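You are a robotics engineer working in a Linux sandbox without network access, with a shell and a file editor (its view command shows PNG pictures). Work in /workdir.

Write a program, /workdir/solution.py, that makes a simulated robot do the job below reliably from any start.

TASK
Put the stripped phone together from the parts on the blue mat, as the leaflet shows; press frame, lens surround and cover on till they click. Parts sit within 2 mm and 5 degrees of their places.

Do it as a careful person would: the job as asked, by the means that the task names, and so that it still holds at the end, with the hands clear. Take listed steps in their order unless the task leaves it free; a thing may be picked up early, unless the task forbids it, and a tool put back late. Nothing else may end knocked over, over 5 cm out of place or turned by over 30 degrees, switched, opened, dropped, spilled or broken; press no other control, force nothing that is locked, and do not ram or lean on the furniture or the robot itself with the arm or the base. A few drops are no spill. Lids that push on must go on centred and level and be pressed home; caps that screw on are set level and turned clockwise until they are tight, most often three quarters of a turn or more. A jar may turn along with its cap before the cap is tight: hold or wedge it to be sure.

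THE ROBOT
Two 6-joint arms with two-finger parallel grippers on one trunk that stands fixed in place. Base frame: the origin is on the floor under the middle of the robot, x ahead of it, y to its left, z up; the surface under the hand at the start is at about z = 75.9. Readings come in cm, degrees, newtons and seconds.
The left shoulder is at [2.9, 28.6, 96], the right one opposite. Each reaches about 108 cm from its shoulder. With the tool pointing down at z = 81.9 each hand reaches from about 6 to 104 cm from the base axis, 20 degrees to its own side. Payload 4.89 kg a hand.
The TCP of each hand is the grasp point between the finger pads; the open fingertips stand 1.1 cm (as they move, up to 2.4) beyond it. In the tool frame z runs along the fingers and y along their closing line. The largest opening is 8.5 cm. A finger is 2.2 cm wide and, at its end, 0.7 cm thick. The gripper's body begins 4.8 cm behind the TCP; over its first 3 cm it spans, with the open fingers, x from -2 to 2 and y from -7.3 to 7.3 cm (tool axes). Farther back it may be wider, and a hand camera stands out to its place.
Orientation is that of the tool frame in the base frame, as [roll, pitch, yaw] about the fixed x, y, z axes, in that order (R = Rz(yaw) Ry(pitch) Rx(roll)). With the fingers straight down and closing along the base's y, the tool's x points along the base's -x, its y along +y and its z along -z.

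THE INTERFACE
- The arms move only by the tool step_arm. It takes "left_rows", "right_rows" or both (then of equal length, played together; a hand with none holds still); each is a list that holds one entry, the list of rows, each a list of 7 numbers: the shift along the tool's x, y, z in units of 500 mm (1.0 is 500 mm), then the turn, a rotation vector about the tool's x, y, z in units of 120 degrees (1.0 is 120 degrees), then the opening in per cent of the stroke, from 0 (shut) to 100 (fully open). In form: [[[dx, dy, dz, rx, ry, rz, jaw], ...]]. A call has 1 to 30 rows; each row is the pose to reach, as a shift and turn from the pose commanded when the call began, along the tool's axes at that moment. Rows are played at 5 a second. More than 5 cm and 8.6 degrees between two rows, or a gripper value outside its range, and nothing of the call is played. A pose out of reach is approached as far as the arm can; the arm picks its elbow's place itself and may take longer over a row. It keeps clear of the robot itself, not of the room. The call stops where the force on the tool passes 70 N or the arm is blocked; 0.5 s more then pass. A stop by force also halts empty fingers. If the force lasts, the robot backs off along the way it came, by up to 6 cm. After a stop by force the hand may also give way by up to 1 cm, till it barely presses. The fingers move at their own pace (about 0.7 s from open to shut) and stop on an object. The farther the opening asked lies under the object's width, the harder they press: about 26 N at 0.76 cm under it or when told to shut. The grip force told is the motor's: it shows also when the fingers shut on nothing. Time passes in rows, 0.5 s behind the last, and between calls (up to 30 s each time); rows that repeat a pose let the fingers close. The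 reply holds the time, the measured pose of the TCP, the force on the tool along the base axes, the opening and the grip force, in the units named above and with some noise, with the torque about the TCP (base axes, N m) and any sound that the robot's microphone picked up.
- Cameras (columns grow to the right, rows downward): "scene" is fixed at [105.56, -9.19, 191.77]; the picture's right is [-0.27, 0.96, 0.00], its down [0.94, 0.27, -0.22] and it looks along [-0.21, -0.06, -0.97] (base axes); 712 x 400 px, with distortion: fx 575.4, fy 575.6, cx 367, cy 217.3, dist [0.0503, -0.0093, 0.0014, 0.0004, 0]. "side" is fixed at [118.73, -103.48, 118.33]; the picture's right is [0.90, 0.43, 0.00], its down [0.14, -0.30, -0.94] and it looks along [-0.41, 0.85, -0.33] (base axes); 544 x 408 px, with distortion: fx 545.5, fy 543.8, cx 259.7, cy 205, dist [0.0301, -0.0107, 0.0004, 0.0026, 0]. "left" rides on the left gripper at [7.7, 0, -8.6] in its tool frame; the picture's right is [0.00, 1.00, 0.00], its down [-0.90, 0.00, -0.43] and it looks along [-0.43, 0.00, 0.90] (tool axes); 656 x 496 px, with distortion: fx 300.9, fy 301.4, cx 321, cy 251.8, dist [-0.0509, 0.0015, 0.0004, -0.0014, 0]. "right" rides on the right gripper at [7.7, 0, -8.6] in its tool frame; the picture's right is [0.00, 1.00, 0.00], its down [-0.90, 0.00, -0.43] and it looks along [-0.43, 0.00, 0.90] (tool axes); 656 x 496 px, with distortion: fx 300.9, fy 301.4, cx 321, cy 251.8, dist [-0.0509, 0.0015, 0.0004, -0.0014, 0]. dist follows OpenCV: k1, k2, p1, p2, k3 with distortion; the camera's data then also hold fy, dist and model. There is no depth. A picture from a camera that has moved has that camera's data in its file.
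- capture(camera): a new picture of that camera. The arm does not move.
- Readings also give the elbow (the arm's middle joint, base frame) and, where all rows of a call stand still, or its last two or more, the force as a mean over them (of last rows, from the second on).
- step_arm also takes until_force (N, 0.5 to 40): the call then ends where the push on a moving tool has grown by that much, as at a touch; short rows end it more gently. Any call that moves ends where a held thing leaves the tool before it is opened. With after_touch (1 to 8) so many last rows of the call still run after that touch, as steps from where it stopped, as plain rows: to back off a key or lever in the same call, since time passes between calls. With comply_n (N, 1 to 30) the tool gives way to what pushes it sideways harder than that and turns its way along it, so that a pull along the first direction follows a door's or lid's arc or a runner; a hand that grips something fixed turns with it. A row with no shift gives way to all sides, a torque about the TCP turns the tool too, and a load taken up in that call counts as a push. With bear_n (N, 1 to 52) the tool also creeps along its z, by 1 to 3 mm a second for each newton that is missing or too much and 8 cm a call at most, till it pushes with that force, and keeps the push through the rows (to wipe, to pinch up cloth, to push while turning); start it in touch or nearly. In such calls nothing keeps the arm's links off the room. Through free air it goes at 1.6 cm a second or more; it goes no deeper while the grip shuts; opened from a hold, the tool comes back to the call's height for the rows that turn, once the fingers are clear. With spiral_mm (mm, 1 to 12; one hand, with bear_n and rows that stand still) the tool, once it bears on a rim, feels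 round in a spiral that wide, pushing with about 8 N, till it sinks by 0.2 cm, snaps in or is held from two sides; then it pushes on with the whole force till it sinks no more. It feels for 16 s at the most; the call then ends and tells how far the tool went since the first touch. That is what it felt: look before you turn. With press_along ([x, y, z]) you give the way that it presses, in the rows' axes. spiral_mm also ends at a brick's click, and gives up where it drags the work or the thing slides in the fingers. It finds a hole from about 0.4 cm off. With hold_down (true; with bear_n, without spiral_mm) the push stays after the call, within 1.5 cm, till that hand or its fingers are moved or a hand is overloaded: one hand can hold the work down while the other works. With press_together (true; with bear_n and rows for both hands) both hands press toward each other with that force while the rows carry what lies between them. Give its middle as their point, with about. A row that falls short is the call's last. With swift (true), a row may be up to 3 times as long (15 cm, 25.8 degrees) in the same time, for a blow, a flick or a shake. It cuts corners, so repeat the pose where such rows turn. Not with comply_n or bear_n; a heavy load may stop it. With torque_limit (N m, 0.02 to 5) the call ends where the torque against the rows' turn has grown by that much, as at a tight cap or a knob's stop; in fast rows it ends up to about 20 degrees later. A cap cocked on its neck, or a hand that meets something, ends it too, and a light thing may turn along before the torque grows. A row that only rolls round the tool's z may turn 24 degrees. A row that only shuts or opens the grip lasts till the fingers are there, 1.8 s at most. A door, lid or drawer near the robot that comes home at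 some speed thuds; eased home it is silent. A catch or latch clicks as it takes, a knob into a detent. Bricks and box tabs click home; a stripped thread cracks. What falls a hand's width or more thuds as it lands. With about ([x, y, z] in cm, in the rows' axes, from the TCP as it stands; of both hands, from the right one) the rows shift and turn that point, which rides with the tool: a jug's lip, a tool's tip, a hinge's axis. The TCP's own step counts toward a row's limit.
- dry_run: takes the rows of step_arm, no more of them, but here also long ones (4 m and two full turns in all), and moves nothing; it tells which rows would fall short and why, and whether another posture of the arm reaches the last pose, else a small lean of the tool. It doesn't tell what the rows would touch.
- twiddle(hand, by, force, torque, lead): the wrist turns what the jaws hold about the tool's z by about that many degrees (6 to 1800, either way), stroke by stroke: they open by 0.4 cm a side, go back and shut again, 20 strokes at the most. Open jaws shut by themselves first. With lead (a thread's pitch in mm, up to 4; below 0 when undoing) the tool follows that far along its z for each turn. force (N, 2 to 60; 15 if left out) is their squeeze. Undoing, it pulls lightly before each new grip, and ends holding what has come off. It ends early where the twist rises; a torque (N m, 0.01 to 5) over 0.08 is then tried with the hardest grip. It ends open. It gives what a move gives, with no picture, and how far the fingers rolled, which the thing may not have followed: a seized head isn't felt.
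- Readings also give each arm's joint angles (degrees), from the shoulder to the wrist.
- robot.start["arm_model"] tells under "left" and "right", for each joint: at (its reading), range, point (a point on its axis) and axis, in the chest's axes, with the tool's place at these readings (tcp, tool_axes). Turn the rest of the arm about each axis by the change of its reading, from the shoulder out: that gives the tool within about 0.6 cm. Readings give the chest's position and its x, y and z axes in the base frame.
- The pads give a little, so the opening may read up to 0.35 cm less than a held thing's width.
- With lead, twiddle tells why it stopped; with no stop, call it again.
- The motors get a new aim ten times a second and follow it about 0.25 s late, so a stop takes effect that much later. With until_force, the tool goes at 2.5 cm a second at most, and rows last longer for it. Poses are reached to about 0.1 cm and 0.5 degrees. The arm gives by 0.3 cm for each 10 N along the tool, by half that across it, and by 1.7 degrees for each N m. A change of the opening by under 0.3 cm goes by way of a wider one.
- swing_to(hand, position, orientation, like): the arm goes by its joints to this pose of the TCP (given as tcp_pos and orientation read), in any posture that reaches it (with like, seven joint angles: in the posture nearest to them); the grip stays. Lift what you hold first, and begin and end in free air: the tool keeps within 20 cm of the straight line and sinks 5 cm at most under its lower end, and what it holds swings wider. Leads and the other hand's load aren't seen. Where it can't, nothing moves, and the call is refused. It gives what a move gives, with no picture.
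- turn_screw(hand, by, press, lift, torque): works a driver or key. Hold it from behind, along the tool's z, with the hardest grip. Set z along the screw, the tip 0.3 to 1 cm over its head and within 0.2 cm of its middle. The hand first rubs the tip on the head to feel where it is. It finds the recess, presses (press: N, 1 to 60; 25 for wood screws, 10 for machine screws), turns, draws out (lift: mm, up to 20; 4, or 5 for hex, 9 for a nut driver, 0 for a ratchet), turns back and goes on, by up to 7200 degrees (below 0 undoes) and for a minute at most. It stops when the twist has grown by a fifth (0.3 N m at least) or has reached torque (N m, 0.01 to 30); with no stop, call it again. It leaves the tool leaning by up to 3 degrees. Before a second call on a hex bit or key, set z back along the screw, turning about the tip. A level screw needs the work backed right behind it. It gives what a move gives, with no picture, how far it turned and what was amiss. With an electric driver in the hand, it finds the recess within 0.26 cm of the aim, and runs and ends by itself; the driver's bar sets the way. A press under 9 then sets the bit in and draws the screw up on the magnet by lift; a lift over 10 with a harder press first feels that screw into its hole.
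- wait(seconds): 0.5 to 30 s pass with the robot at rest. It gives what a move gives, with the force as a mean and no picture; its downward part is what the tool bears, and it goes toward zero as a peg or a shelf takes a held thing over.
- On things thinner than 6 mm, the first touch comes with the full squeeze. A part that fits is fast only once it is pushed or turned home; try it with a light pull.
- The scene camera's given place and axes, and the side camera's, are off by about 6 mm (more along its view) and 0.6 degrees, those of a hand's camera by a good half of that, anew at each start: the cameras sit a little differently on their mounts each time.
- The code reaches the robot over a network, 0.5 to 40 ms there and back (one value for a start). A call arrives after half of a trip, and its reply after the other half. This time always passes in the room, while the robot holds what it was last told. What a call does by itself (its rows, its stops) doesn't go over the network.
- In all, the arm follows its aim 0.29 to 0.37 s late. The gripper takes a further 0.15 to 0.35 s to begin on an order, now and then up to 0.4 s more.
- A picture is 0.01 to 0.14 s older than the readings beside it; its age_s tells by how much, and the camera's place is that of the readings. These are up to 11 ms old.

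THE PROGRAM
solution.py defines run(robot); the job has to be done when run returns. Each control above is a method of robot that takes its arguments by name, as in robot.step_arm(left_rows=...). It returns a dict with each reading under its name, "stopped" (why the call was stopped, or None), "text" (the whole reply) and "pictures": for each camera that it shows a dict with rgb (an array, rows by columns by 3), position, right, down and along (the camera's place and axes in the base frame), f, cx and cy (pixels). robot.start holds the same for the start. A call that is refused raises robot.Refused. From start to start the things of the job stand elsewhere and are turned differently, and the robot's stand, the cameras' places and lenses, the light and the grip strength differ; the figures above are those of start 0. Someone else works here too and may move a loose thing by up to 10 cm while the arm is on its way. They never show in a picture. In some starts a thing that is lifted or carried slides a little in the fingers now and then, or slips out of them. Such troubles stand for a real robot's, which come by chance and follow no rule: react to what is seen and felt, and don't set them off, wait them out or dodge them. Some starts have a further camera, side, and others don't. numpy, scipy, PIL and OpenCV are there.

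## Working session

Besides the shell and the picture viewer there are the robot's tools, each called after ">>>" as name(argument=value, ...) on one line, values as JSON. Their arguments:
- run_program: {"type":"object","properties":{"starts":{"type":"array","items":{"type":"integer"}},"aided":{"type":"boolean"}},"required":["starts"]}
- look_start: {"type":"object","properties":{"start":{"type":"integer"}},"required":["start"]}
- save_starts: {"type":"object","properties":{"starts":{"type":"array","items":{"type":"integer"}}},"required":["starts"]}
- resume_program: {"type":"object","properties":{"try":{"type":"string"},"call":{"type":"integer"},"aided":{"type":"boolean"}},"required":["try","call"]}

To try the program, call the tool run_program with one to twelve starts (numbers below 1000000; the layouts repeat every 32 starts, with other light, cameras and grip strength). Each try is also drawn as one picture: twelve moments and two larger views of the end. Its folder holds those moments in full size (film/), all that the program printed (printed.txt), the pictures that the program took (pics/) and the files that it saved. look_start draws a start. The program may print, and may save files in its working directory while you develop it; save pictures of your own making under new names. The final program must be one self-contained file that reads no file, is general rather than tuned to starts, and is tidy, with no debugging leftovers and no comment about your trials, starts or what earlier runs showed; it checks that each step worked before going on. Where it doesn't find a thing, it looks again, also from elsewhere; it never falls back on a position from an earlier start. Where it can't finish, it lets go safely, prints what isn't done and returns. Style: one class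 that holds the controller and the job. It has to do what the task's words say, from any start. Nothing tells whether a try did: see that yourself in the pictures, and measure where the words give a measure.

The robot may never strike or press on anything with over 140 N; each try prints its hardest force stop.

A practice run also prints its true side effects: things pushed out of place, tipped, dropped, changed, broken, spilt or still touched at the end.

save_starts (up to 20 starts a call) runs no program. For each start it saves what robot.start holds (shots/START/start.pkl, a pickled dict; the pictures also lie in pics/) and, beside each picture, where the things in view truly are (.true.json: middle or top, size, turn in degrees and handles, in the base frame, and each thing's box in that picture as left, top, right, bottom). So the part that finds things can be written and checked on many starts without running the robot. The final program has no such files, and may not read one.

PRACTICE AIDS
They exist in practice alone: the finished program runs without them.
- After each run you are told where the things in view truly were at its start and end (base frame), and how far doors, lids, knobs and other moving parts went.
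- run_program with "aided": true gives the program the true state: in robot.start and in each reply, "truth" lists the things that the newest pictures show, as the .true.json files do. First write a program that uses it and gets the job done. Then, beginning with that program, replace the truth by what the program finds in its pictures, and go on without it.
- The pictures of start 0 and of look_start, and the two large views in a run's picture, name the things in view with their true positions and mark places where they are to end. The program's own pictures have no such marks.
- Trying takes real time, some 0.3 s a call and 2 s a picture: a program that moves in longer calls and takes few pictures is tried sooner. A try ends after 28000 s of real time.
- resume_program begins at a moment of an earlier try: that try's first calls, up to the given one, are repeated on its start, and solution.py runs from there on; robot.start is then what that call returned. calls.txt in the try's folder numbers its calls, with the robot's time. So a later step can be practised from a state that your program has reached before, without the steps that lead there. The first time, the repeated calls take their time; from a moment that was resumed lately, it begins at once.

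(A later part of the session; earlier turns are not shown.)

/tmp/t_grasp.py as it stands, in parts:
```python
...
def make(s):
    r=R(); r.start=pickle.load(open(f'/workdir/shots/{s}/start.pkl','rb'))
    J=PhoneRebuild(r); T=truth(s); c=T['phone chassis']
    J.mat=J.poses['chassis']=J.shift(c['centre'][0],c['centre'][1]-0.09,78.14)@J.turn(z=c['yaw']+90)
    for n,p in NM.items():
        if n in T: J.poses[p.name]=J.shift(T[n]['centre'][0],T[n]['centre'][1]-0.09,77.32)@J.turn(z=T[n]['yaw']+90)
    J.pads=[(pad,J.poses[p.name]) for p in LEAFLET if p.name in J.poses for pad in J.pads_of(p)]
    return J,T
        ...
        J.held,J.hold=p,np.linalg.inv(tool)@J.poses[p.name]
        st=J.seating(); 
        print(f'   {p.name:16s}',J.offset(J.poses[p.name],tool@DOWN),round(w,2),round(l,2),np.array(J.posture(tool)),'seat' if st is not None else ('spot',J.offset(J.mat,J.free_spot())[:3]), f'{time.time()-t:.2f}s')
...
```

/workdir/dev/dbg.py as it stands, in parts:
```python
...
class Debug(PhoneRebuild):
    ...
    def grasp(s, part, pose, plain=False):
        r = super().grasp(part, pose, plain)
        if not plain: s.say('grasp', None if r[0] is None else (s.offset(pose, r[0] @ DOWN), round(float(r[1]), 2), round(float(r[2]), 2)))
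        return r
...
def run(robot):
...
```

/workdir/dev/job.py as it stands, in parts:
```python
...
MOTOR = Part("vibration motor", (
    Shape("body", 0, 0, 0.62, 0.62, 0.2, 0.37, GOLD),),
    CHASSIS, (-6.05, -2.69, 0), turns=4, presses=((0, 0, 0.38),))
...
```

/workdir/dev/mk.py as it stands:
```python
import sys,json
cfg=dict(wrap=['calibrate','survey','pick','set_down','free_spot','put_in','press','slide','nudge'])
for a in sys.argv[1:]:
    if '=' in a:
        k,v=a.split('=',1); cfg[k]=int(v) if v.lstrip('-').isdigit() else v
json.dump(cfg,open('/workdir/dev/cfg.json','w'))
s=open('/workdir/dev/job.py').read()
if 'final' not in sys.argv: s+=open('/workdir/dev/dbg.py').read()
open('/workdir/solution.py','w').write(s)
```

```bash
cd /workdir; sed -i 's/^        st=J.seating(); $/        J.tool=lambda tool=tool: tool; st=J.seating()/' /tmp/t_grasp.py; python3 /tmp/t_grasp.py 10 25 | grep -v "seat 0"; python3 dev/mk.py; python3 -c "
import cProfile,sys
sys.path.insert(0,'/tmp')
from t_grasp import *
J,T=make(10)
cProfile.run('J.grasp(MOTOR,J.poses[MOTOR.name])',sort='cumtime')" | head -25
```

```text
start 10 [82.8   8.91 78.14] 0.0
   logic board      [ -0.08   0.     1.66 -23.49   0.   178.46] 6.67 0.0 [   1.46  -22.02 -158.66] ('spot', array([-10.5 , -11.  ,  -1.62])) 1.92s
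   small camera     [ -1.07   0.     2.1  -76.07   0.   163.14] 1.19 0.0 [   1.15  -33.15 -157.23] ('spot', array([ 4.  , -8.  , -1.62])) 2.46s
   large camera     [ -0.53   0.     2.35 -46.59   0.   173.87] 1.41 0.0 [   1.12  -28.05 -155.23] ('spot', array([ 4.  , -8.  , -1.62])) 2.30s
   socket board     [ -0.24   0.     2.28 -23.49   0.   178.46] 2.82 0.0 [   1.7   -28.01 -152.8 ] ('spot', array([-9.5 , -9.  , -1.62])) 1.67s
   vibration motor  [ -0.4    0.     2.28 -15.69   0.   179.32] 1.24 0.0 [   2.28  -32.71 -147.69] ('spot', array([ -9.5 , -12.  ,  -1.62])) 1.79s
   loudspeaker      [ -0.43   0.     2.35 -38.96   0.   175.73] 2.04 0.0 [   1.18  -32.39 -150.11] ('spot', array([-9.5 , -9.  , -1.62])) 1.72s
start 25 [82.8   3.91 78.14] 0.0
   logic board      [ -0.07   0.     1.73 -38.96   0.   175.73] 6.67 0.0 [   1.75  -25.96 -156.19] ('spot', array([-10.5 , -11.  ,  -1.62])) 1.93s
   small camera     [ -0.59   1.03   1.99 -56.82  32.8  109.14] 1.63 0.0 [  1.04 -22.62 156.34] ('spot', array([ 2.  , -7.  , -1.62])) 1.85s
   large camera     [ -1.07   0.     2.1  -76.07   0.   163.14] 1.41 0.0 [   1.18  -33.13 -157.24] ('spot', array([ 2.  , -7.  , -1.62])) 1.89s
   socket board     [ -0.34   0.     2.32 -38.96   0.   175.73] 2.82 0.0 [   1.48  -32.07 -150.41] ('spot', array([-9.5 , -9.  , -1.62])) 1.72s
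   vibration motor  [ -0.37   0.     2.35 -31.26   0.   177.27] 1.24 0.0 [   1.69  -36.82 -144.88] ('spot', array([ -9.5 , -12.  ,  -1.62])) 1.76s
   loudspeaker      [ -0.79   0.     2.26 -61.56   0.   169.14] 2.04 0.0 [   0.9   -37.09 -149.93] ('spot', array([-9.5 , -9.  , -1.62])) 1.72s
   lens surround    [ -0.39   0.     2.24 -15.69   0.   179.32] 2.6 0.0 [   2.65  -32.42 -147.97] ('spot', array([ -9.5 , -18.  ,  -1.62])) 1.69s
         21406 function calls in 0.062 seconds

   Ordered by: cumulative time

   ncalls  tottime  percall  cumtime  percall filename:lineno(function)
        1    0.000    0.000    0.062    0.062 {built-in method builtins.exec}
        1    0.000    0.000    0.062    0.062 <string>:1(<module>)
        1    0.001    0.001    0.062    0.062 job.py:761(grasp)
      309    0.008    0.000    0.030    0.000 job.py:735(grips)
       38    0.003    0.000    0.014    0.000 job.py:191(posture)
       34    0.000    0.000    0.013    0.000 job.py:207(allowed)
        1    0.001    0.001    0.013    0.013 job.py:599(ground)
      600    0.010    0.000    0.012    0.000 job.py:140(turn)
      438    0.010    0.000    0.010    0.000 job.py:156(apply)
      114    0.003    0.000    0.009    0.000 numeric.py:1556(cross)
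       42    0.000    0.000    0.007    0.000 {built-in method builtins.sum}
      114    0.001    0.000    0.007    0.000 job.py:196(<genexpr>)
      342    0.001    0.000    0.005    0.000 numeric.py:1482(moveaxis)
     1258    0.004    0.000    0.005    0.000 _twodim_base_impl.py:176(eye)
      654    0.001    0.000    0.004    0.000 job.py:134(shift)
        4    0.001    0.000    0.004    0.001 job.py:213(twist)
      308    0.002    0.000    0.004    0.000 job.py:261(fingers)
       29    0.004    0.000    0.004    0.000 job.py:498(outside)
      684    0.002    0.000    0.003    0.000 numeric.py:1420(normalize_axis_tuple)
      464    0.003    0.000    0.003    0.000 {built-in method numpy.array}Exception ignored on flushing sys.stdout:
BrokenPipeError: [Errno 32] Broken pipe
```

>>> run_program(starts=[5,0,10,25,13,19,12,1], aided=true)

```text
start 5: the program ran to its end; ended at 742 s after 460 calls; force stops 0; side effects: none; picture: runs/018_start5/film.png
truly, at the start (base frame, cm): logic board middle [80.6, 11.0, 77.5], turned -90.0 degrees; large camera middle [81.3, 3.2, 77.5], turned -90.0 degrees; small camera middle [81.3, -1.8, 77.5], turned -90.0 degrees; socket board middle [75.3, 3.2, 77.5], turned -90.0 degrees; phone loudspeaker middle [75.3, -2.3, 77.5], turned -90.0 degrees; vibration motor middle [68.3, -2.3, 77.5], turned -90.0 degrees; phone battery middle [70.3, 11.5, 77.5], turned -90.0 degrees; inner frame middle [72.8, 36.8, 77.6], turned -90.0 degrees; lens surround middle [68.3, 3.2, 77.5], turned -90.0 degrees; teal phone cover middle [74.6, 48.3, 77.4], turned -90.0 degrees; phone rebuild leaflet middle [66.2, -33.6, 89.2], turned -99.0 degrees; phone chassis middle [72.8, 24.0, 78.2], turned -90.0 degrees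; blue repair mat middle [72.8, 24.0, 77.1], turned -90.0 degrees; electric glue remover middle [88.3, -12.2, 77.2], turned -38.0 degrees; opened phone middle [91.1, -25.2, 76.6], turned -9.0 degrees; charging port middle [89.9, -32.7, 76.7], slid to -0.0 (shut 0.0, open 0.0)
truly, at the end (base frame, cm): logic board middle [78.6, 23.9, 78.3], turned -90.0 degrees; large camera middle [79.5, 25.9, 78.4], turned -90.0 degrees; small camera middle [77.8, 25.9, 78.4], turned -90.0 degrees; socket board middle [66.3, 23.5, 78.3], turned -90.0 degrees; phone loudspeaker middle [66.3, 26.3, 78.3], turned -90.0 degrees; vibration motor middle [66.8, 21.2, 78.3], turned -90.0 degrees; phone battery middle [72.0, 23.9, 78.3], turned -90.0 degrees; inner frame middle [72.9, 23.9, 78.4], turned -90.0 degrees; lens surround middle [78.6, 25.9, 78.8], turned -90.0 degrees; teal phone cover middle [72.9, 23.9, 78.8], turned -90.0 degrees; phone chassis middle [72.9, 23.9, 78.2], turned -90.0 degrees; blue repair mat middle [72.8, 24.0, 77.1], turned -90.0 degrees; phone rebuild leaflet middle [66.2, -33.6, 89.2], turned -99.0 degrees; screw tray middle [92.5, 40.0, 76.6], turned -86.0 degrees; electric glue remover middle [88.3, -12.2, 77.2], turned -38.0 degrees; opened phone middle [91.1, -25.2, 76.6], turned -9.0 degrees
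truly, parts that move: charging port slides from 0 (shut) to 0 (open) mm: -0 at the start, -0 to -0 on the way, -0 at the end; glue remover switch slides from 0 (shut) to 6 (open) mm: 0 at the start, 0 to 0 on the way, 0 at the end; screwdriver swivel turns from 0 (shut) to 360 (open) degrees: 0 at the start, 0 to 0 on the way, 0 at the end; glue remover rod turns from 0 (shut) to 360 (open) degrees: 0 at the start, 0 to 0 on the way, 0 at the end
The phone is put together.
calls 460 clock 742.1 catches 3 real 1326s

start 0: the program ran to its end; ended at 2368 s after 1497 calls; force stops 0; side effects: none; picture: runs/018_start0/film.png
truly, at the start (base frame, cm): logic board middle [85.6, -4.0, 77.5], turned -90.0 degrees; large camera middle [86.3, -11.8, 77.5], turned -90.0 degrees; small camera middle [86.3, -16.8, 77.5], turned -90.0 degrees; socket board middle [80.3, -11.8, 77.5], turned -90.0 degrees; phone loudspeaker middle [80.3, -17.3, 77.5], turned -90.0 degrees; vibration motor middle [73.3, -17.3, 77.5], turned -90.0 degrees; phone battery middle [75.3, -3.5, 77.5], turned -90.0 degrees; inner frame middle [77.8, 21.8, 77.6], turned -90.0 degrees; lens surround middle [73.3, -11.8, 77.5], turned -90.0 degrees; teal phone cover middle [79.6, 33.3, 77.4], turned -90.0 degrees; phone rebuild leaflet middle [70.4, -48.6, 89.2], turned -101.0 degrees; phone chassis middle [77.8, 9.0, 78.2], turned -90.0 degrees; blue repair mat middle [77.8, 9.0, 77.1], turned -90.0 degrees; electric glue remover middle [93.3, -27.2, 77.2], turned -38.0 degrees; opened phone middle [96.1, -40.2, 76.6], turned -9.0 degrees
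truly, at the end (base frame, cm): logic board middle [83.6, 9.0, 78.3], turned -90.0 degrees; large camera middle [84.5, 11.0, 78.4], turned -90.0 degrees; small camera middle [82.7, 10.9, 78.4], turned -90.0 degrees; socket board middle [71.4, 8.6, 78.3], turned -90.0 degrees; phone loudspeaker middle [71.4, 11.3, 78.3], turned -90.0 degrees; vibration motor middle [71.9, 6.3, 78.3], turned -90.0 degrees; phone battery middle [77.1, 9.0, 78.3], turned -90.0 degrees; inner frame middle [77.9, 9.0, 78.4], turned -90.0 degrees; lens surround middle [83.7, 11.0, 78.8], turned -90.0 degrees; teal phone cover middle [77.9, 9.0, 78.8], turned -90.0 degrees; phone chassis middle [77.9, 9.0, 78.2], turned -90.0 degrees; blue repair mat middle [77.9, 9.0, 77.1], turned -90.0 degrees; phone rebuild leaflet middle [70.4, -48.6, 89.2], turned -101.0 degrees; screw tray middle [97.5, 25.0, 76.6], turned -86.0 degrees; solder reel middle [102.2, 15.0, 77.1], turned -90.0 degrees; electric glue remover middle [93.3, -27.2, 77.2], turned -38.0 degrees
truly, parts that move: glue remover switch slides from 0 (shut) to 6 (open) mm: 0 at the start, 0 to 0 on the way, 0 at the end; screwdriver swivel turns from 0 (shut) to 360 (open) degrees: 0 at the start, 0 to 0 on the way, 0 at the end; glue remover rod turns from 0 (shut) to 360 (open) degrees: 0 at the start, 0 to 0 on the way, 0 at the end
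Not in place: cover.
calls 1497 clock 2367.6 catches 3 real 3806s

start 10: the program ran to its end; ended at 596 s after 278 calls; force stops 0; side effects: none; picture: runs/018_start10/film.png
truly, at the start (base frame, cm): logic board middle [90.6, -4.0, 77.5], turned -90.0 degrees; large camera middle [91.3, -11.8, 77.5], turned -90.0 degrees; small camera middle [91.3, -16.8, 77.5], turned -90.0 degrees; socket board middle [85.3, -11.8, 77.5], turned -90.0 degrees; phone loudspeaker middle [85.3, -17.3, 77.5], turned -90.0 degrees; vibration motor middle [78.3, -17.3, 77.5], turned -90.0 degrees; phone battery middle [80.3, -3.5, 77.5], turned -90.0 degrees; inner frame middle [82.8, 21.8, 77.6], turned -90.0 degrees; lens surround middle [78.3, -11.8, 77.5], turned -90.0 degrees; teal phone cover middle [84.6, 33.3, 77.4], turned -90.0 degrees; phone chassis middle [82.8, 9.0, 78.2], turned -90.0 degrees; blue repair mat middle [82.8, 9.0, 77.1], turned -90.0 degrees; phone rebuild leaflet middle [75.1, -49.1, 89.2], turned -103.0 degrees
truly, at the end (base frame, cm): logic board middle [88.5, 9.0, 78.3], turned -90.0 degrees; large camera middle [91.3, -11.8, 77.5], turned -90.0 degrees; small camera middle [91.3, -16.8, 77.5], turned -90.0 degrees; socket board middle [85.3, -11.8, 77.5], turned -90.0 degrees; phone loudspeaker middle [85.3, -17.3, 77.5], turned -90.0 degrees; vibration motor middle [78.3, -17.3, 77.5], turned -90.0 degrees; phone battery middle [80.3, -3.5, 77.5], turned -90.0 degrees; inner frame middle [82.8, 21.8, 77.6], turned -90.0 degrees; lens surround middle [78.3, -11.8, 77.5], turned -90.0 degrees; teal phone cover middle [84.6, 33.3, 77.4], turned -90.0 degrees; phone chassis middle [82.8, 9.0, 78.2], turned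 -90.0 degrees; blue repair mat middle [82.7, 9.0, 77.1], turned -90.0 degrees; screw tray middle [102.5, 25.0, 76.6], turned -86.0 degrees; solder reel middle [107.2, 15.0, 77.1], turned -90.0 degrees; phone rebuild leaflet middle [75.1, -49.1, 89.2], turned -103.0 degrees; jar lid middle [102.0, 42.5, 82.1], turned -90.0 degrees
truly, parts that move: glue remover switch slides from 0 (shut) to 6 (open) mm: 0 at the start, 0 to 0 on the way, 0 at the end; screwdriver swivel turns from 0 (shut) to 360 (open) degrees: 0 at the start, 0 to 0 on the way, 0 at the end
Not in place: small camera, large camera, socket board, vibration motor, loudspeaker, battery, inner frame, lens surround, cover.
calls 278 clock 595.6 catches 0 real 942s

start 25: the program ran to its end; ended at 604 s after 305 calls; force stops 0; side effects: none; picture: runs/018_start25/film.png
truly, at the start (base frame, cm): logic board middle [90.6, -9.0, 77.5], turned -90.0 degrees; large camera middle [91.3, -16.8, 77.5], turned -90.0 degrees; small camera middle [91.3, -21.8, 77.5], turned -90.0 degrees; socket board middle [85.3, -16.8, 77.5], turned -90.0 degrees; phone loudspeaker middle [85.3, -22.3, 77.5], turned -90.0 degrees; vibration motor middle [78.3, -22.3, 77.5], turned -90.0 degrees; phone battery middle [80.3, -8.5, 77.5], turned -90.0 degrees; inner frame middle [82.8, 16.8, 77.6], turned -90.0 degrees; lens surround middle [78.3, -16.8, 77.5], turned -90.0 degrees; teal phone cover middle [84.6, 28.3, 77.4], turned -90.0 degrees; phone rebuild leaflet middle [75.8, -52.2, 89.2], turned -100.0 degrees; phone chassis middle [82.8, 4.0, 78.2], turned -90.0 degrees; blue repair mat middle [82.8, 4.0, 77.1], turned -90.0 degrees
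truly, at the end (base frame, cm): logic board middle [88.5, 4.0, 78.3], turned -90.0 degrees; large camera middle [91.3, -16.8, 77.5], turned -90.0 degrees; small camera middle [87.6, 6.0, 78.4], turned -90.0 degrees; socket board middle [85.3, -16.8, 77.5], turned -90.0 degrees; phone loudspeaker middle [85.3, -22.3, 77.5], turned -90.0 degrees; vibration motor middle [78.3, -22.3, 77.5], turned -90.0 degrees; phone battery middle [80.3, -8.5, 77.5], turned -90.0 degrees; inner frame middle [82.8, 16.8, 77.6], turned -90.0 degrees; lens surround middle [78.3, -16.8, 77.5], turned -90.0 degrees; teal phone cover middle [84.6, 28.3, 77.4], turned -90.0 degrees; phone chassis middle [82.8, 4.0, 78.2], turned -90.0 degrees; blue repair mat middle [82.8, 4.0, 77.1], turned -90.0 degrees; phone rebuild leaflet middle [75.8, -52.2, 89.2], turned -100.0 degrees; screw tray middle [102.5, 20.0, 76.6], turned -86.0 degrees; solder reel middle [107.2, 10.0, 77.1], turned -90.0 degrees; jar lid middle [102.0, 37.5, 82.1], turned -90.0 degrees
truly, parts that move: glue remover switch slides from 0 (shut) to 6 (open) mm: 0 at the start, 0 to 0 on the way, 0 at the end; screwdriver swivel turns from 0 (shut) to 360 (open) degrees: 0 at the start, 0 to 0 on the way, 0 at the end; glue remover rod turns from 0 (shut) to 360 (open) degrees: 0 at the start, 0 to 0 on the way, 0 at the end
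Not in place: small camera, large camera, socket board, vibration motor, loudspeaker, battery, inner frame, lens surround, cover.
calls 305 clock 603.7 catches 0 real 982s

start 13: the program ran to its end; ended at 1463 s after 884 calls; force stops 0; side effects: none; picture: runs/018_start13/film.png
truly, at the start (base frame, cm): logic board middle [85.6, 11.0, 77.5], turned -90.0 degrees; large camera middle [86.3, 3.2, 77.5], turned -90.0 degrees; small camera middle [86.3, -1.8, 77.5], turned -90.0 degrees; socket board middle [80.3, 3.2, 77.5], turned -90.0 degrees; phone loudspeaker middle [80.3, -2.3, 77.5], turned -90.0 degrees; vibration motor middle [73.3, -2.3, 77.5], turned -90.0 degrees; phone battery middle [75.3, 11.5, 77.5], turned -90.0 degrees; inner frame middle [77.8, 36.8, 77.6], turned -90.0 degrees; lens surround middle [73.3, 3.2, 77.5], turned -90.0 degrees; teal phone cover middle [79.6, 48.3, 77.4], turned -90.0 degrees; phone chassis middle [77.8, 24.0, 78.2], turned -90.0 degrees; blue repair mat middle [77.8, 24.0, 77.1], turned -90.0 degrees; phone rebuild leaflet middle [69.9, -31.2, 89.2], turned -106.0 degrees; screw tray middle [97.5, 40.0, 76.6], turned -86.0 degrees
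truly, at the end (base frame, cm): logic board middle [83.6, 24.0, 78.3], turned -90.0 degrees; large camera middle [84.4, 26.0, 78.4], turned -91.0 degrees; small camera middle [82.7, 26.0, 78.4], turned -90.0 degrees; socket board middle [71.3, 23.6, 78.3], turned -90.0 degrees; phone loudspeaker middle [71.3, 26.3, 78.3], turned -91.0 degrees; vibration motor middle [71.9, 21.2, 78.3], turned -89.0 degrees; phone battery middle [77.0, 24.0, 78.3], turned -90.0 degrees; inner frame middle [77.9, 24.0, 78.4], turned -90.0 degrees; lens surround middle [83.6, 26.0, 78.8], turned -89.0 degrees; teal phone cover middle [77.9, 24.0, 78.8], turned -90.0 degrees; phone chassis middle [77.9, 24.0, 78.2], turned -90.0 degrees; blue repair mat middle [77.8, 24.0, 77.1], turned -90.0 degrees; phone rebuild leaflet middle [69.9, -31.2, 89.2], turned -106.0 degrees; screw tray middle [97.5, 40.0, 76.6], turned -86.0 degrees; solder reel middle [102.2, 30.0, 77.1], turned -90.0 degrees; jar lid middle [97.0, 57.5, 82.1], turned -90.0 degrees
truly, parts that move: glue remover switch slides from 0 (shut) to 6 (open) mm: 0 at the start, 0 to 0 on the way, 0 at the end; screwdriver swivel turns from 0 (shut) to 360 (open) degrees: 0 at the start, 0 to 0 on the way, 0 at the end; glue remover rod turns from 0 (shut) to 360 (open) degrees: 0 at the start, 0 to 0 on the way, 0 at the end
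The phone is put together.
calls 884 clock 1462.8 catches 3 real 2499s

start 19: the program ran to its end; ended at 1018 s after 619 calls; force stops 0; side effects: none; picture: runs/018_start19/film.png
truly, at the start (base frame, cm): logic board middle [80.6, 6.0, 77.5], turned -90.0 degrees; large camera middle [81.3, -1.8, 77.5], turned -90.0 degrees; small camera middle [81.3, -6.8, 77.5], turned -90.0 degrees; socket board middle [75.3, -1.8, 77.5], turned -90.0 degrees; phone loudspeaker middle [75.3, -7.3, 77.5], turned -90.0 degrees; vibration motor middle [68.3, -7.3, 77.5], turned -90.0 degrees; phone battery middle [70.3, 6.5, 77.5], turned -90.0 degrees; inner frame middle [72.8, 31.8, 77.6], turned -90.0 degrees; lens surround middle [68.3, -1.8, 77.5], turned -90.0 degrees; teal phone cover middle [74.6, 43.3, 77.4], turned -90.0 degrees; phone rebuild leaflet middle [65.8, -35.7, 89.2], turned -103.0 degrees; phone chassis middle [72.8, 19.0, 78.2], turned -90.0 degrees; blue repair mat middle [72.8, 19.0, 77.1], turned -90.0 degrees
truly, at the end (base frame, cm): logic board middle [78.6, 19.0, 78.3], turned -90.0 degrees; socket board middle [66.3, 18.6, 78.3], turned -90.0 degrees; phone loudspeaker middle [66.3, 21.3, 78.3], turned -90.0 degrees; phone battery middle [72.0, 18.9, 78.3], turned -90.0 degrees; inner frame middle [72.9, 19.0, 78.4], turned -90.0 degrees; lens surround middle [78.6, 21.0, 78.8], turned -90.0 degrees; teal phone cover middle [72.9, 19.0, 78.8], turned -90.0 degrees; phone chassis middle [72.9, 19.0, 78.2], turned -90.0 degrees; blue repair mat middle [72.8, 19.0, 77.1], turned -90.0 degrees; phone rebuild leaflet middle [65.9, -35.9, 89.2], turned -103.0 degrees; screw tray middle [92.5, 35.0, 76.6], turned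 -86.0 degrees; solder reel middle [97.2, 25.0, 77.1], turned -90.0 degrees; jar lid middle [92.0, 52.5, 82.1], turned -90.0 degrees
truly, parts that move: glue remover switch slides from 0 (shut) to 6 (open) mm: 0 at the start, 0 to 0 on the way, 0 at the end; screwdriver swivel turns from 0 (shut) to 360 (open) degrees: 0 at the start, 0 to 0 on the way, 0 at the end; glue remover rod turns from 0 (shut) to 360 (open) degrees: 0 at the start, 0 to 0 on the way, 0 at the end
The phone is put together.
calls 619 clock 1018.0 catches 3 real 1786s

start 12: the program ran to its end; ended at 1293 s after 802 calls; force stops 0; side effects: none; picture: runs/018_start12/film.png
truly, at the start (base frame, cm): logic board middle [85.6, 11.0, 77.5], turned -90.0 degrees; large camera middle [86.3, 3.2, 77.5], turned -90.0 degrees; small camera middle [86.3, -1.8, 77.5], turned -90.0 degrees; socket board middle [80.3, 3.2, 77.5], turned -90.0 degrees; phone loudspeaker middle [80.3, -2.3, 77.5], turned -90.0 degrees; vibration motor middle [73.3, -2.3, 77.5], turned -90.0 degrees; phone battery middle [75.3, 11.5, 77.5], turned -90.0 degrees; inner frame middle [77.8, 36.8, 77.6], turned -90.0 degrees; lens surround middle [73.3, 3.2, 77.5], turned -90.0 degrees; teal phone cover middle [79.6, 48.3, 77.4], turned -90.0 degrees; phone rebuild leaflet middle [71.5, -32.0, 89.2], turned -104.0 degrees; phone chassis middle [77.8, 24.0, 78.2], turned -90.0 degrees; blue repair mat middle [77.8, 24.0, 77.1], turned -90.0 degrees; glue remover switch middle [92.8, -11.7, 78.7], slid to 0.0 (shut 0.0, open 0.6); electric glue remover middle [93.3, -12.2, 77.2], turned -38.0 degrees; opened phone middle [96.1, -25.2, 76.6], turned -9.0 degrees
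truly, at the end (base frame, cm): logic board middle [83.7, 23.9, 78.3], turned -90.0 degrees; large camera middle [84.6, 25.9, 78.4], turned -90.0 degrees; small camera middle [82.8, 25.9, 78.4], turned -89.0 degrees; socket board middle [71.4, 23.5, 78.3], turned -90.0 degrees; phone loudspeaker middle [71.4, 26.2, 78.3], turned -90.0 degrees; vibration motor middle [71.9, 21.3, 78.3], turned -90.0 degrees; phone battery middle [77.1, 23.9, 78.3], turned -90.0 degrees; inner frame middle [78.0, 23.9, 78.4], turned -90.0 degrees; lens surround middle [83.7, 25.9, 78.8], turned -90.0 degrees; teal phone cover middle [78.0, 23.9, 78.8], turned -90.0 degrees; phone rebuild leaflet middle [71.5, -32.0, 89.2], turned -104.0 degrees; phone chassis middle [78.0, 23.9, 78.2], turned -90.0 degrees; blue repair mat middle [78.0, 23.9, 77.1], turned -90.0 degrees; electric glue remover middle [93.3, -12.2, 77.2], turned -38.0 degrees; screw tray middle [97.5, 40.0, 76.6], turned -86.0 degrees; opened phone middle [96.1, -25.2, 76.6], turned -9.0 degrees
truly, parts that move: glue remover switch slides from 0 (shut) to 6 (open) mm: 0 at the start, 0 to 0 on the way, 0 at the end; screwdriver swivel turns from 0 (shut) to 360 (open) degrees: 0 at the start, 0 to 0 on the way, 0 at the end; glue remover rod turns from 0 (shut) to 360 (open) degrees: 0 at the start, 0 to 0 on the way, 0 at the end
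The phone is put together.
calls 802 clock 1293.0 catches 3 real 2287s

start 1: the program ran to its end; ended at 794 s after 490 calls; force stops 0; side effects: none; picture: runs/018_start1/film.png
truly, at the start (base frame, cm): logic board middle [85.6, 6.0, 77.5], turned -90.0 degrees; large camera middle [86.3, -1.8, 77.5], turned -90.0 degrees; small camera middle [86.3, -6.8, 77.5], turned -90.0 degrees; socket board middle [80.3, -1.8, 77.5], turned -90.0 degrees; phone loudspeaker middle [80.3, -7.3, 77.5], turned -90.0 degrees; vibration motor middle [73.3, -7.3, 77.5], turned -90.0 degrees; phone battery middle [75.3, 6.5, 77.5], turned -90.0 degrees; inner frame middle [77.8, 31.8, 77.6], turned -90.0 degrees; lens surround middle [73.3, -1.8, 77.5], turned -90.0 degrees; teal phone cover middle [79.6, 43.3, 77.4], turned -90.0 degrees; phone rebuild leaflet middle [69.6, -38.0, 89.2], turned -105.0 degrees; phone chassis middle [77.8, 19.0, 78.2], turned -90.0 degrees; blue repair mat middle [77.8, 19.0, 77.1], turned -90.0 degrees
truly, at the end (base frame, cm): logic board middle [83.6, 19.0, 78.3], turned -90.0 degrees; large camera middle [84.4, 21.0, 78.4], turned -90.0 degrees; small camera middle [82.6, 21.0, 78.4], turned -90.0 degrees; socket board middle [71.3, 18.5, 78.3], turned -90.0 degrees; phone loudspeaker middle [71.3, 21.2, 78.3], turned -90.0 degrees; vibration motor middle [71.8, 16.2, 78.3], turned -91.0 degrees; phone battery middle [77.0, 19.0, 78.3], turned -90.0 degrees; inner frame middle [77.9, 19.0, 78.4], turned -90.0 degrees; lens surround middle [83.6, 21.0, 78.8], turned -89.0 degrees; teal phone cover middle [77.9, 19.0, 78.8], turned -90.0 degrees; phone chassis middle [77.9, 19.0, 78.2], turned -90.0 degrees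; blue repair mat middle [77.8, 19.0, 77.1], turned -90.0 degrees; phone rebuild leaflet middle [69.6, -38.0, 89.2], turned -105.0 degrees; screw tray middle [97.5, 35.0, 76.6], turned -86.0 degrees; solder reel middle [102.2, 25.0, 77.1], turned -90.0 degrees; jar lid middle [97.0, 52.5, 82.1], turned -90.0 degrees
truly, parts that move: glue remover switch slides from 0 (shut) to 6 (open) mm: 0 at the start, 0 to 0 on the way, 0 at the end; screwdriver swivel turns from 0 (shut) to 360 (open) degrees: 0 at the start, 0 to 0 on the way, 0 at the end; glue remover rod turns from 0 (shut) to 360 (open) degrees: 0 at the start, 0 to 0 on the way, 0 at the end
The phone is put together.
calls 490 clock 794.0 catches 3 real 1391s
```

```bash
cd /workdir/runs; for s in 5 0 10 25 13 19 12 1; do echo "#### $s"; grep -E "INSTALL|LOST|PICK|PUT_IN|PRESS|SLIDE|SET_DOWN|TEXT|locate.*None" 018_start$s/log.txt | sed -E 's/np.float64\(([-0-9.]{5})[0-9e-]*\)/\1/; s/np\.//g' | awk '{ $1=""; printf "%s;", $0 } /INSTALL/ {printf "\n"}' | sed -E 's/logic board|small camera|large camera|socket board|vibration motor|loudspeaker|battery|inner frame|lens surround|cover//g; s/  +/ /g; s/ -> / /g' | cut -c1-900; echo; done
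```

```text
#### 5
 === INSTALL t 45.9;
 PICK True; PUT_IN True; PRESS (0.020, True); === INSTALL t 131.0;
 PICK True; PUT_IN True; PRESS (0.031, True); === INSTALL t 180.9;
 PICK True; PUT_IN True; PRESS (0.013, True); === INSTALL t 232.5;
 PICK True; PUT_IN True; PRESS (0.068, True); === INSTALL t 296.6;
 PICK True; PUT_IN True; PRESS (-0.00, True); === INSTALL t 350.5;
 PICK True; PUT_IN True; PRESS (0.033, True); === INSTALL t 404.6;
 PICK True; PUT_IN True; PRESS (0.044, True); === INSTALL t 455.8;
 PICK True; TEXT stopped in row 10 (left hand): the held thing left the tool; the commanded pose is now the measured one stopped in row 10 (left hand): the held thing left the tool; the commanded pose is now the measured one; !!! LOST [-0.095 1.661 0.27 -0. 0. -0.031]; PUT_IN False; PICK True; TEXT None heard: snap; PUT_IN True; PRESS (0.037, True); === INSTALL t 553.4;
 PICK True; PUT_IN True; TEXT None heard: snap; PRESS (0.050, True); === INSTALL t 616.5;
 PICK True; PUT_IN True; TEXT None heard: snap; PRESS (0.073, False_); SLIDE None; PRESS (0.063, True);

#### 0
 === INSTALL t 39.0;
 PICK True; PUT_IN True; PRESS (0.038, True); === INSTALL t 122.0;
 PICK True; PUT_IN False; SET_DOWN None; PICK True; PUT_IN True; PRESS (0.076, False_); SLIDE None; PRESS (0.066, True); === INSTALL t 237.8;
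 PICK True; PUT_IN False; SET_DOWN None; PICK True; PUT_IN False; SET_DOWN None; PICK True; PUT_IN False; SET_DOWN None; PICK True; PUT_IN False; SET_DOWN None; PICK True; PUT_IN False; SET_DOWN None; PICK True; PUT_IN False; SET_DOWN None; PICK True; PUT_IN False; SET_DOWN None; PICK True; PUT_IN False; SET_DOWN None; PICK True; PUT_IN True; PRESS (0.017, True); === INSTALL t 670.2;
 PICK True; PUT_IN True; PRESS (0.089, False_); SLIDE None; PRESS (0.079, False_); SLIDE None; PRESS (0.048, True); === INSTALL t 782.9;
 PICK True; PUT_IN False; SET_DOWN None; PICK True; PUT_IN True; PRESS (0.019, True); === INSTALL t 879.4;
 PICK True; PUT_IN False; SET_DOWN None; PICK True; PUT_IN True; PRESS (0.023, True); === INSTALL t 981.7;
 PICK True; PUT_IN True; PRESS (0.216, False_); SLIDE None; PRESS (0.056, True); === INSTALL t 1052.6;
 PICK True; TEXT None heard: snap; PUT_IN True; PRESS (0.065, True); === INSTALL t 1107.3;
 PICK True; PUT_IN True; TEXT None heard: snap; PRESS (0.094, False_); SLIDE None; PRESS (0.084, False_); SLIDE None; PRESS (0.053, True); === INSTALL t 1222.3;
 PICK True; PUT_IN True; TEXT None heard: snap; PRESS (0.085, False_); SLIDE None; PRESS (0.075, False_); SLIDE None; PRESS (0.074, False_); SLIDE None; PRESS (0.074, False_); SLIDE None; PRESS (0.080, False_); SLIDE None; PRESS (0.090, False_); TEXT None heard: pop; TEXT None heard: snap; PICK True; PUT_IN True; PRESS (0.080, False_); SLIDE None; PRESS (0.090, False_); PICK True; PUT_IN True; PRESS (0.100, False_); SLIDE None; PRESS (0.110, False_); TEXT None heard: pop; PICK True; PUT_IN True; TEXT None heard: snap; PRESS (0.092, False_); SLIDE None; PRESS (0.082, False_); TEXT None heard: pop; TEXT None heard: snap; PICK True; PUT_IN True; PRESS (0.091, False_); SLIDE None; PRESS (0.081, False_);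 TEXT None heard: pop; TEXT None heard: snap; PICK True; PUT_IN True; PRESS (0.104, False_); SLIDE None; PRESS (0.094, False_); TEXT None heard: pop; TEXT None heard: snap; PICK True; TEXT Non

#### 10
 === INSTALL t 42.4;
 PICK True; PUT_IN False; SET_DOWN None; PICK True; PUT_IN True; PRESS (0.019, True); === INSTALL t 162.0;
 locate None None; locate None None; PICK False; PICK False; PICK False; PICK False; TEXT None left hand out of reach, approached as far as the arm can: row 4 (row 4: joint 3 at its end (1 is at the shoulder); short by 0.5 cm and 0.0 degrees); PICK False; TEXT None left hand out of reach, approached as far as the arm can: row 4 (row 4: joint 3 at its end (1 is at the shoulder); short by 0.6 cm and 0.0 degrees); PICK False; PICK False; PICK False; PICK False; PICK False;

#### 25
 === INSTALL t 48.7;
 PICK True; PUT_IN False; SET_DOWN None; PICK True; PUT_IN True; PRESS (0.034, True); === INSTALL t 175.8;
 PICK True; PUT_IN False; SET_DOWN None; PICK True; PUT_IN True; PRESS (0.088, False_); SLIDE None; PRESS (0.088, False_); PICK False; PICK False; PICK False; PICK False; PICK False; PICK False; PICK False; PICK False;

#### 13
 === INSTALL t 47.9;
 PICK True; PUT_IN True; PRESS (0.060, True); === INSTALL t 122.4;
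 PICK True; PUT_IN True; PRESS (0.087, False_); SLIDE None; PRESS (0.057, True); === INSTALL t 201.8;
 PICK True; PUT_IN False; SET_DOWN None; PICK True; PUT_IN True; PRESS (0.036, True); === INSTALL t 303.8;
 PICK True; PUT_IN True; PRESS (0.077, False_); SLIDE None; PRESS (0.077, False_); locate None None; SLIDE None; PRESS (0.073, False_); SLIDE None; PRESS (0.073, False_); SLIDE None; PRESS (0.070, False_); SLIDE None; PRESS (0.040, True); === INSTALL t 563.4;
 PICK True; PUT_IN True; PRESS (0.003, True); === INSTALL t 613.7;
 PICK True; PUT_IN True; PRESS (0.030, True); === INSTALL t 672.5;
 PICK True; PUT_IN True; PRESS (0.054, True); === INSTALL t 722.0;
 PICK True; TEXT None heard: snap; PUT_IN True; PRESS (0.070, False_); SLIDE None; PRESS (0.070, False_); SLIDE None; PRESS (0.060, True); === INSTALL t 866.5;
 PICK True; PUT_IN True; TEXT None heard: snap; PRESS (0.088, False_); SLIDE None; PRESS (0.068, True); === INSTALL t 945.2;
 PICK True; PUT_IN True; TEXT None heard: snap; PRESS (0.125, False_); SLIDE None; PRESS (0.095, False_); SLIDE None; PRESS (0.088, False_); SLIDE None; PRESS (0.098, False_); SLIDE None; PRESS (0.087, False_); SLIDE None; PRESS (0.077, False_); TEXT None heard: pop; PICK True; TEXT None heard: snap; PUT_IN True; PRESS (0.096, False_); SLIDE None; PRESS (0.086, False_); TEXT None heard: pop, pop; TEXT None heard: snap; PICK True; TEXT None heard: pop; TEXT None heard: snap; TEXT None heard: snap; TEXT None heard: pop; TEXT None heard: snap; PUT_IN True; PRESS (0.077, False_); SLIDE None; PRESS (0.067, True);

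#### 19
 === INSTALL t 39.1;
 PICK True; PUT_IN True; PRESS (0.037, True); === INSTALL t 111.6;
 PICK True; PUT_IN True; PRESS (0.049, True); === INSTALL t 167.2;
 PICK False; PICK False; PICK False; PICK True; PUT_IN True; PRESS (0.283, False_); SLIDE None; PRESS (0.023, True); === INSTALL t 341.7;
 PICK True; PUT_IN True; PRESS (0.056, True); === INSTALL t 410.4;
 PICK True; PUT_IN True; PRESS (-0.01, True); === INSTALL t 466.1;
 PICK True; PUT_IN True; PRESS (0.015, True); === INSTALL t 523.3;
 PICK True; PUT_IN True; PRESS (0.012, True); === INSTALL t 575.1;
 PICK True; TEXT None heard: snap; PUT_IN True; PRESS (0.066, True); === INSTALL t 631.1;
 PICK True; PUT_IN True; TEXT None heard: snap; PRESS (0.070, False_); SLIDE None; PRESS (0.070, False_); SLIDE None; PRESS (0.068, True); === INSTALL t 732.7;
 PICK True; PUT_IN True; TEXT None heard: snap; PRESS (0.085, False_); SLIDE None; PRESS (0.085, False_); SLIDE None; PRESS (0.072, False_); SLIDE None; PRESS (0.082, False_); SLIDE None; PRESS (0.072, False_); SLIDE None; PRESS (0.062, True);

#### 12
 === INSTALL t 41.3;
 PICK True; PUT_IN True; PRESS (0.016, True); === INSTALL t 118.3;
 PICK True; PUT_IN True; PRESS (0.055, True); === INSTALL t 186.7;
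 PICK True; PUT_IN False; SET_DOWN None; PICK True; PUT_IN True; PRESS (0.277, False_); SLIDE None; PRESS (0.007, True); === INSTALL t 316.0;
 PICK True; PUT_IN True; PRESS (0.058, True); === INSTALL t 361.6;
 PICK True; PUT_IN True; PRESS (-0.01, True); === INSTALL t 411.8;
 PICK True; PUT_IN True; PRESS (-0.00, True); === INSTALL t 465.2;
 PICK True; PUT_IN True; PRESS (0.032, True); === INSTALL t 514.0;
 PICK True; TEXT None heard: snap; PUT_IN True; PRESS (0.039, True); === INSTALL t 566.9;
 PICK True; PUT_IN True; TEXT None heard: snap; PRESS (0.044, True); === INSTALL t 613.7;
 PICK True; PUT_IN True; TEXT None heard: snap; TEXT None heard: pop; PRESS (0.034, False); SLIDE None; PRESS (0.014, False); SLIDE None; PRESS (0.022, False); SLIDE None; PRESS (0.032, False); SLIDE None; PRESS (0.022, False); SLIDE None; PRESS (0.032, False); TEXT None heard: pop; PICK True; TEXT None heard: snap; PUT_IN True; TEXT None heard: snap; PRESS (0.079, False_); SLIDE None; PRESS (0.059, True);

#### 1
 === INSTALL t 47.3;
 PICK True; PUT_IN True; PRESS (0.064, True); === INSTALL t 121.7;
 PICK True; PUT_IN False; SET_DOWN None; PICK True; PUT_IN True; PRESS (0.086, False_); SLIDE None; PRESS (0.066, True); === INSTALL t 235.0;
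 PICK True; PUT_IN False; SET_DOWN None; PICK True; PUT_IN True; PRESS (0.021, True); === INSTALL t 328.4;
 TEXT stopped in row 4 (left hand): the held thing left the tool; the commanded pose is now the measured one stopped in row 4 (left hand): the held thing left the tool; the commanded pose is now the measured one; !!! LOST [ 2.598 -20.777 -0.82 -0. 0. -0.452]; PICK False; PICK True; PUT_IN True; PRESS (0.043, True); === INSTALL t 419.1;
 PICK True; PUT_IN True; PRESS (0.013, True); === INSTALL t 479.8;
 PICK True; PUT_IN True; PRESS (0.036, True); === INSTALL t 546.8;
 PICK True; PUT_IN True; PRESS (0.035, True); === INSTALL t 603.6;
 PICK True; TEXT None heard: snap; PUT_IN True; PRESS (0.039, True); === INSTALL t 667.7;
 PICK True; PUT_IN True; TEXT None heard: snap; PRESS (0.067, True); === INSTALL t 715.9;
 PICK True; PUT_IN True; TEXT None heard: snap; PRESS (0.059, True);
```

View /workdir/runs/018_start5/film.png

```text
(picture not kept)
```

```bash
cd /workdir/runs; awk '/INSTALL cover/{f=1} f' 018_start12/log.txt | grep -v -E "search|likeness|fit cover v.* n=3" | cut -c1-190 | head -48; echo ...; awk '/INSTALL cover/{f=1} f' 018_start12/log.txt | grep -v -E "search|likeness|fit cover v.* n=3" | cut -c1-190 | tail -36
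```

```text
[386] === INSTALL cover t 613.7
[389]    TRUTH inner frame ([77.8, 23.9, 78.4], -90.0, 0, [78.1, 78.7])
[389]    TRUTH lens surround ([83.6, 25.9, 78.8], -91.0, 0, [78.6, 79.1])
[389]    TRUTH phone chassis ([77.8, 23.9, 78.2], -90.0, 0, [77.9, 78.4])
[389] fit inner frame v389 n=1 share=0.84 [ 0.037 -0.067 -0.1    0.    -0.     0.005] moved [-0.023 -0.041  0.     0.    -0.     0.001]
[395] locate cover -> [ 1.807 24.295 -0.82  -0.    -0.    -0.037] [79.55  48.271 77.297]
[395]  grasp (array([ 0.   ,  0.   ,  1.335, -0.   ,  0.   , -0.   ]), 7.44, 0.0)
[400]  feel(2.5) False x3 tips=-0.631 at [ 1.81  24.323] [-0.24, -0.06, -0.25] catches 2
[402]  settle x2 err [-0.037  0.017 -0.016] [ 0.1   -0.1   -0.008] F=0.1
[403]  grip 6.79 -> 7.45 g=23.0 F=[0.07, 0.28, 0.03] tips=-0.972
[405]     TRUTH teal phone cover ([79.6, 48.2, 78.3], -90.0, 1, [78.2, 78.4])
[405]  fit cover v405 n=1 share=0.86 [ 1.772 24.239  0.117 -0.149 -0.189  0.029] moved [-0.006 -0.044 -0.011 -0.012 -0.16   0.019]
[405]  fit cover v405 n=1 share=0.88 [ 1.771 24.172  0.095  2.642 -0.086 -0.011] moved [-0.006 -0.111 -0.033  2.779 -0.057 -0.022]
[405]  hold [ 0.029 -0.044 -1.33  -0.012 -0.16   0.019]
[405] PICK cover -> True
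[407]     TRUTH teal phone cover ([77.7, 23.9, 79.9], -90.0, 1, [79.8, 80.1])
[407]  fit cover v407 n=1 share=0.83 [-0.078 -0.042  1.738 -0.132 -0.039  0.137] moved [-0.001  0.02   0.01   0.007  0.158  0.115]
[407]  fit cover v407 n=1 share=0.84 [-0.078 -0.18   1.83   4.801 -0.833 -0.165] moved [-0.    -0.118  0.101  4.939 -0.638 -0.196]
[407]  hold [ 0.028 -0.024 -1.321 -0.005 -0.002  0.134]
[408]  settle x1 err [-0.048 -0.031 -0.051] [ 0.105 -0.102 -0.1  ] F=-0.5
[409]  settle x1 err [0.022 0.019 0.102] [ 0.205 -0.102 -0.099] F=2.9
[410]  grip 8.05 -> 8.03 g=0.0 F=[-0.29, 0.36, 0.88] tips=0.606
[411] PUT_IN  -> True
  [415] TEXT None heard: snap
[415]  feel(8) True x2 tips=0.694 at [-0.018 -0.025] [-3.8, 0.13, 8.14] catches 3
  [420] TEXT None heard: pop
[420]  feel(8) True x2 tips=0.694 at [ 5.584 -1.528] [-1.85, 0.27, 6.85] catches 2
[425]  feel(8) True x2 tips=0.674 at [-5.948 -0.082] [-0.07, 1.27, 7.43] catches 2
[430]  feel(15) True x2 tips=0.664 at [-0.018  0.005] [-4.17, 0.96, 15.95] catches 2
[435]  feel(15) True x2 tips=0.674 at [ 5.494 -1.568] [-3.67, 0.79, 12.82] catches 2
[440]  feel(15) True x2 tips=0.644 at [-6.088 -0.032] [-4.92, 2.97, 13.43] catches 2
[445]  feel(24) True x2 tips=0.664 at [ 0.102 -0.115] [-2.52, -0.07, 23.06] catches 2
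[450]  feel(24) True x2 tips=0.634 at [ 5.574 -1.558] [-3.25, 0.76, 22.18] catches 2
[455]  feel(24) True x2 tips=0.624 at [-5.908 -0.072] [-4.65, 2.3, 23.15] catches 2
[456] PRESS cover -> (np.float64(0.03405381773127658), False)
[461]  feel(3.5) True x3 tips=0.694 at [-0.008 -0.065] [-0.25, 0.15, 2.63] catches 2
[463] SLIDE cover -> None
[467]  feel(8) True x2 tips=0.674 at [0.042 0.015] [-1.6, -0.15, 7.24] catches 2
[472]  feel(8) True x2 tips=0.674 at [ 5.553 -1.508] [-1.51, 0.29, 7.37] catches 2
[477]  feel(8) True x2 tips=0.674 at [-5.938 -0.082] [1.09, -0.85, 6.8] catches 2
[482]  feel(15) True x2 tips=0.684 at [ 0.032 -0.095] [-3.58, 0.74, 13.8] catches 2
[487]  feel(15) True x2 tips=0.644 at [ 5.474 -1.608] [-4.6, 0.84, 14.39] catches 2
[492]  feel(15) True x2 tips=0.644 at [-6.068 -0.022] [-7.02, 0.04, 15.7] catches 2
[497]  feel(24) True x2 tips=0.644 at [ 0.032 -0.105] [-6.59, 1.15, 25.66] catches 2
[502]  feel(24) True x2 tips=0.624 at [ 5.634 -1.558] [-4.54, 2.05, 23.37] catches 2
[507]  feel(24) True x2 tips=0.624 at [-5.958 -0.092] [-7.06, 1.24, 23.91] catches 2
[508] PRESS cover -> (np.float64(0.01405381773128056), False)
[511]    TRUTH logic board ([83.6, 23.9, 78.3], -90.0, 0, [78.1, 78.5])
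...
[735]    TRUTH vibration motor ([72.0, 21.2, 78.3], -90.0, 0, [78.1, 78.5])
[735]    TRUTH lens surround ([83.8, 25.9, 78.8], -90.0, 0, [78.6, 79.1])
[735]    TRUTH blue repair mat ([78.0, 23.9, 77.1], -90.0, 0, [75.9, 78.3])
[735] fit inner frame v735 n=1 share=0.40 [ 0.054 -0.101 -0.1    0.    -0.    -0.033] moved [ 0.017 -0.034 -0.     0.    -0.    -0.038]
[741] locate cover -> [ 0.236 -0.078  0.561 -0.    -0.     0.356] [77.949 23.899 78.678]
[741]  grasp (array([ 0.   , -0.   ,  1.335, -0.   ,  0.   ,  0.   ]), 7.44, 0.13)
[745]  feel(2.5) False x3 tips=0.825 at [ 0.226 -0.058] [0.1, 0.05, 0.48] catches 2
[747]  settle x2 err [-0.03   0.019 -0.004] [-0.    -0.1   -0.115] F=0.1
  [748] TEXT None heard: pop
[748]  grip 7.09 -> 7.46 g=10.5 F=[-0.81, 0.72, 2.27] tips=0.494
[750]     TRUTH lens surround ([83.8, 25.9, 79.0], -90.0, 0, [78.7, 79.2])
[750]     TRUTH teal phone cover ([78.1, 23.9, 79.7], -90.0, 0, [79.6, 79.8])
[750]  fit cover v750 n=1 share=0.71 [ 0.268 -0.114  1.626 -0.049 -0.299  0.706] moved [ 0.001 -0.003  0.002 -0.001 -0.283  0.153]
[750]  fit cover v750 n=1 share=0.74 [ 0.269 -0.129  1.661  1.669  0.478  0.199] moved [ 0.001 -0.018  0.037  1.721  0.486 -0.354]
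[750]  hold [ 0.028 -0.003 -1.33  -0.001 -0.283  0.153]
[750] PICK cover -> True
[752]     TRUTH teal phone cover ([77.8, 23.9, 79.9], -90.0, 0, [79.8, 80.1])
[752]  fit cover v752 n=1 share=0.90 [ 0.056 -0.075  1.815 -0.309  0.349 -0.095] moved [-0.006 -0.053 -0.002 -0.014  0.208 -0.312]
[752]  fit cover v752 n=1 share=0.94 [ 0.052 -0.04   1.717 -0.494  0.497 -0.15 ] moved [-0.01  -0.017 -0.1   -0.199  0.356 -0.368]
[752]  hold [ 0.022 -0.056 -1.331 -0.014 -0.075 -0.159]
[753]  settle x1 err [-0.001  0.06   0.014] [ 0.015 -0.175  0.194] F=0.1
  [754] TEXT None heard: snap
[760]  settle x7 err [-0.021  0.01   0.21 ] [ 0.015 -0.275  0.194] F=2.1
[761]  grip 8.06 -> 8.08 g=0.1 F=[0.61, -0.01, 0.65] tips=0.752
[762] PUT_IN  -> True
  [766] TEXT None heard: snap
[766]  feel(8) True x2 tips=0.710 at [ 0.026 -0.042] [-2.43, 0.04, 6.32] catches 3
[772]  feel(8) True x3 tips=0.670 at [ 5.578 -1.575] [0.08, 1.15, 8.61] catches 3
[777]  feel(8) True x2 tips=0.700 at [-5.964 -0.059] [-1.39, 0.29, 5.21] catches 3
[778] PRESS cover -> (np.float64(0.07955079740821702), np.False_)
[783]  feel(3.5) True x3 tips=0.720 at [ 0.086 -0.062] [1.27, 0.92, 3.29] catches 3
[785] SLIDE cover -> None
[789]  feel(8) True x2 tips=0.690 at [ 0.006 -0.092] [-1.54, 0.2, 5.9] catches 3
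[794]  feel(8) True x2 tips=0.680 at [ 5.458 -1.585] [-1.64, 0.2, 6.49] catches 3
[799]  feel(8) True x2 tips=0.680 at [-5.954 -0.169] [-1.82, 0.32, 6.7] catches 3
[800] PRESS cover -> (np.float64(0.05955079740820679), True)
```

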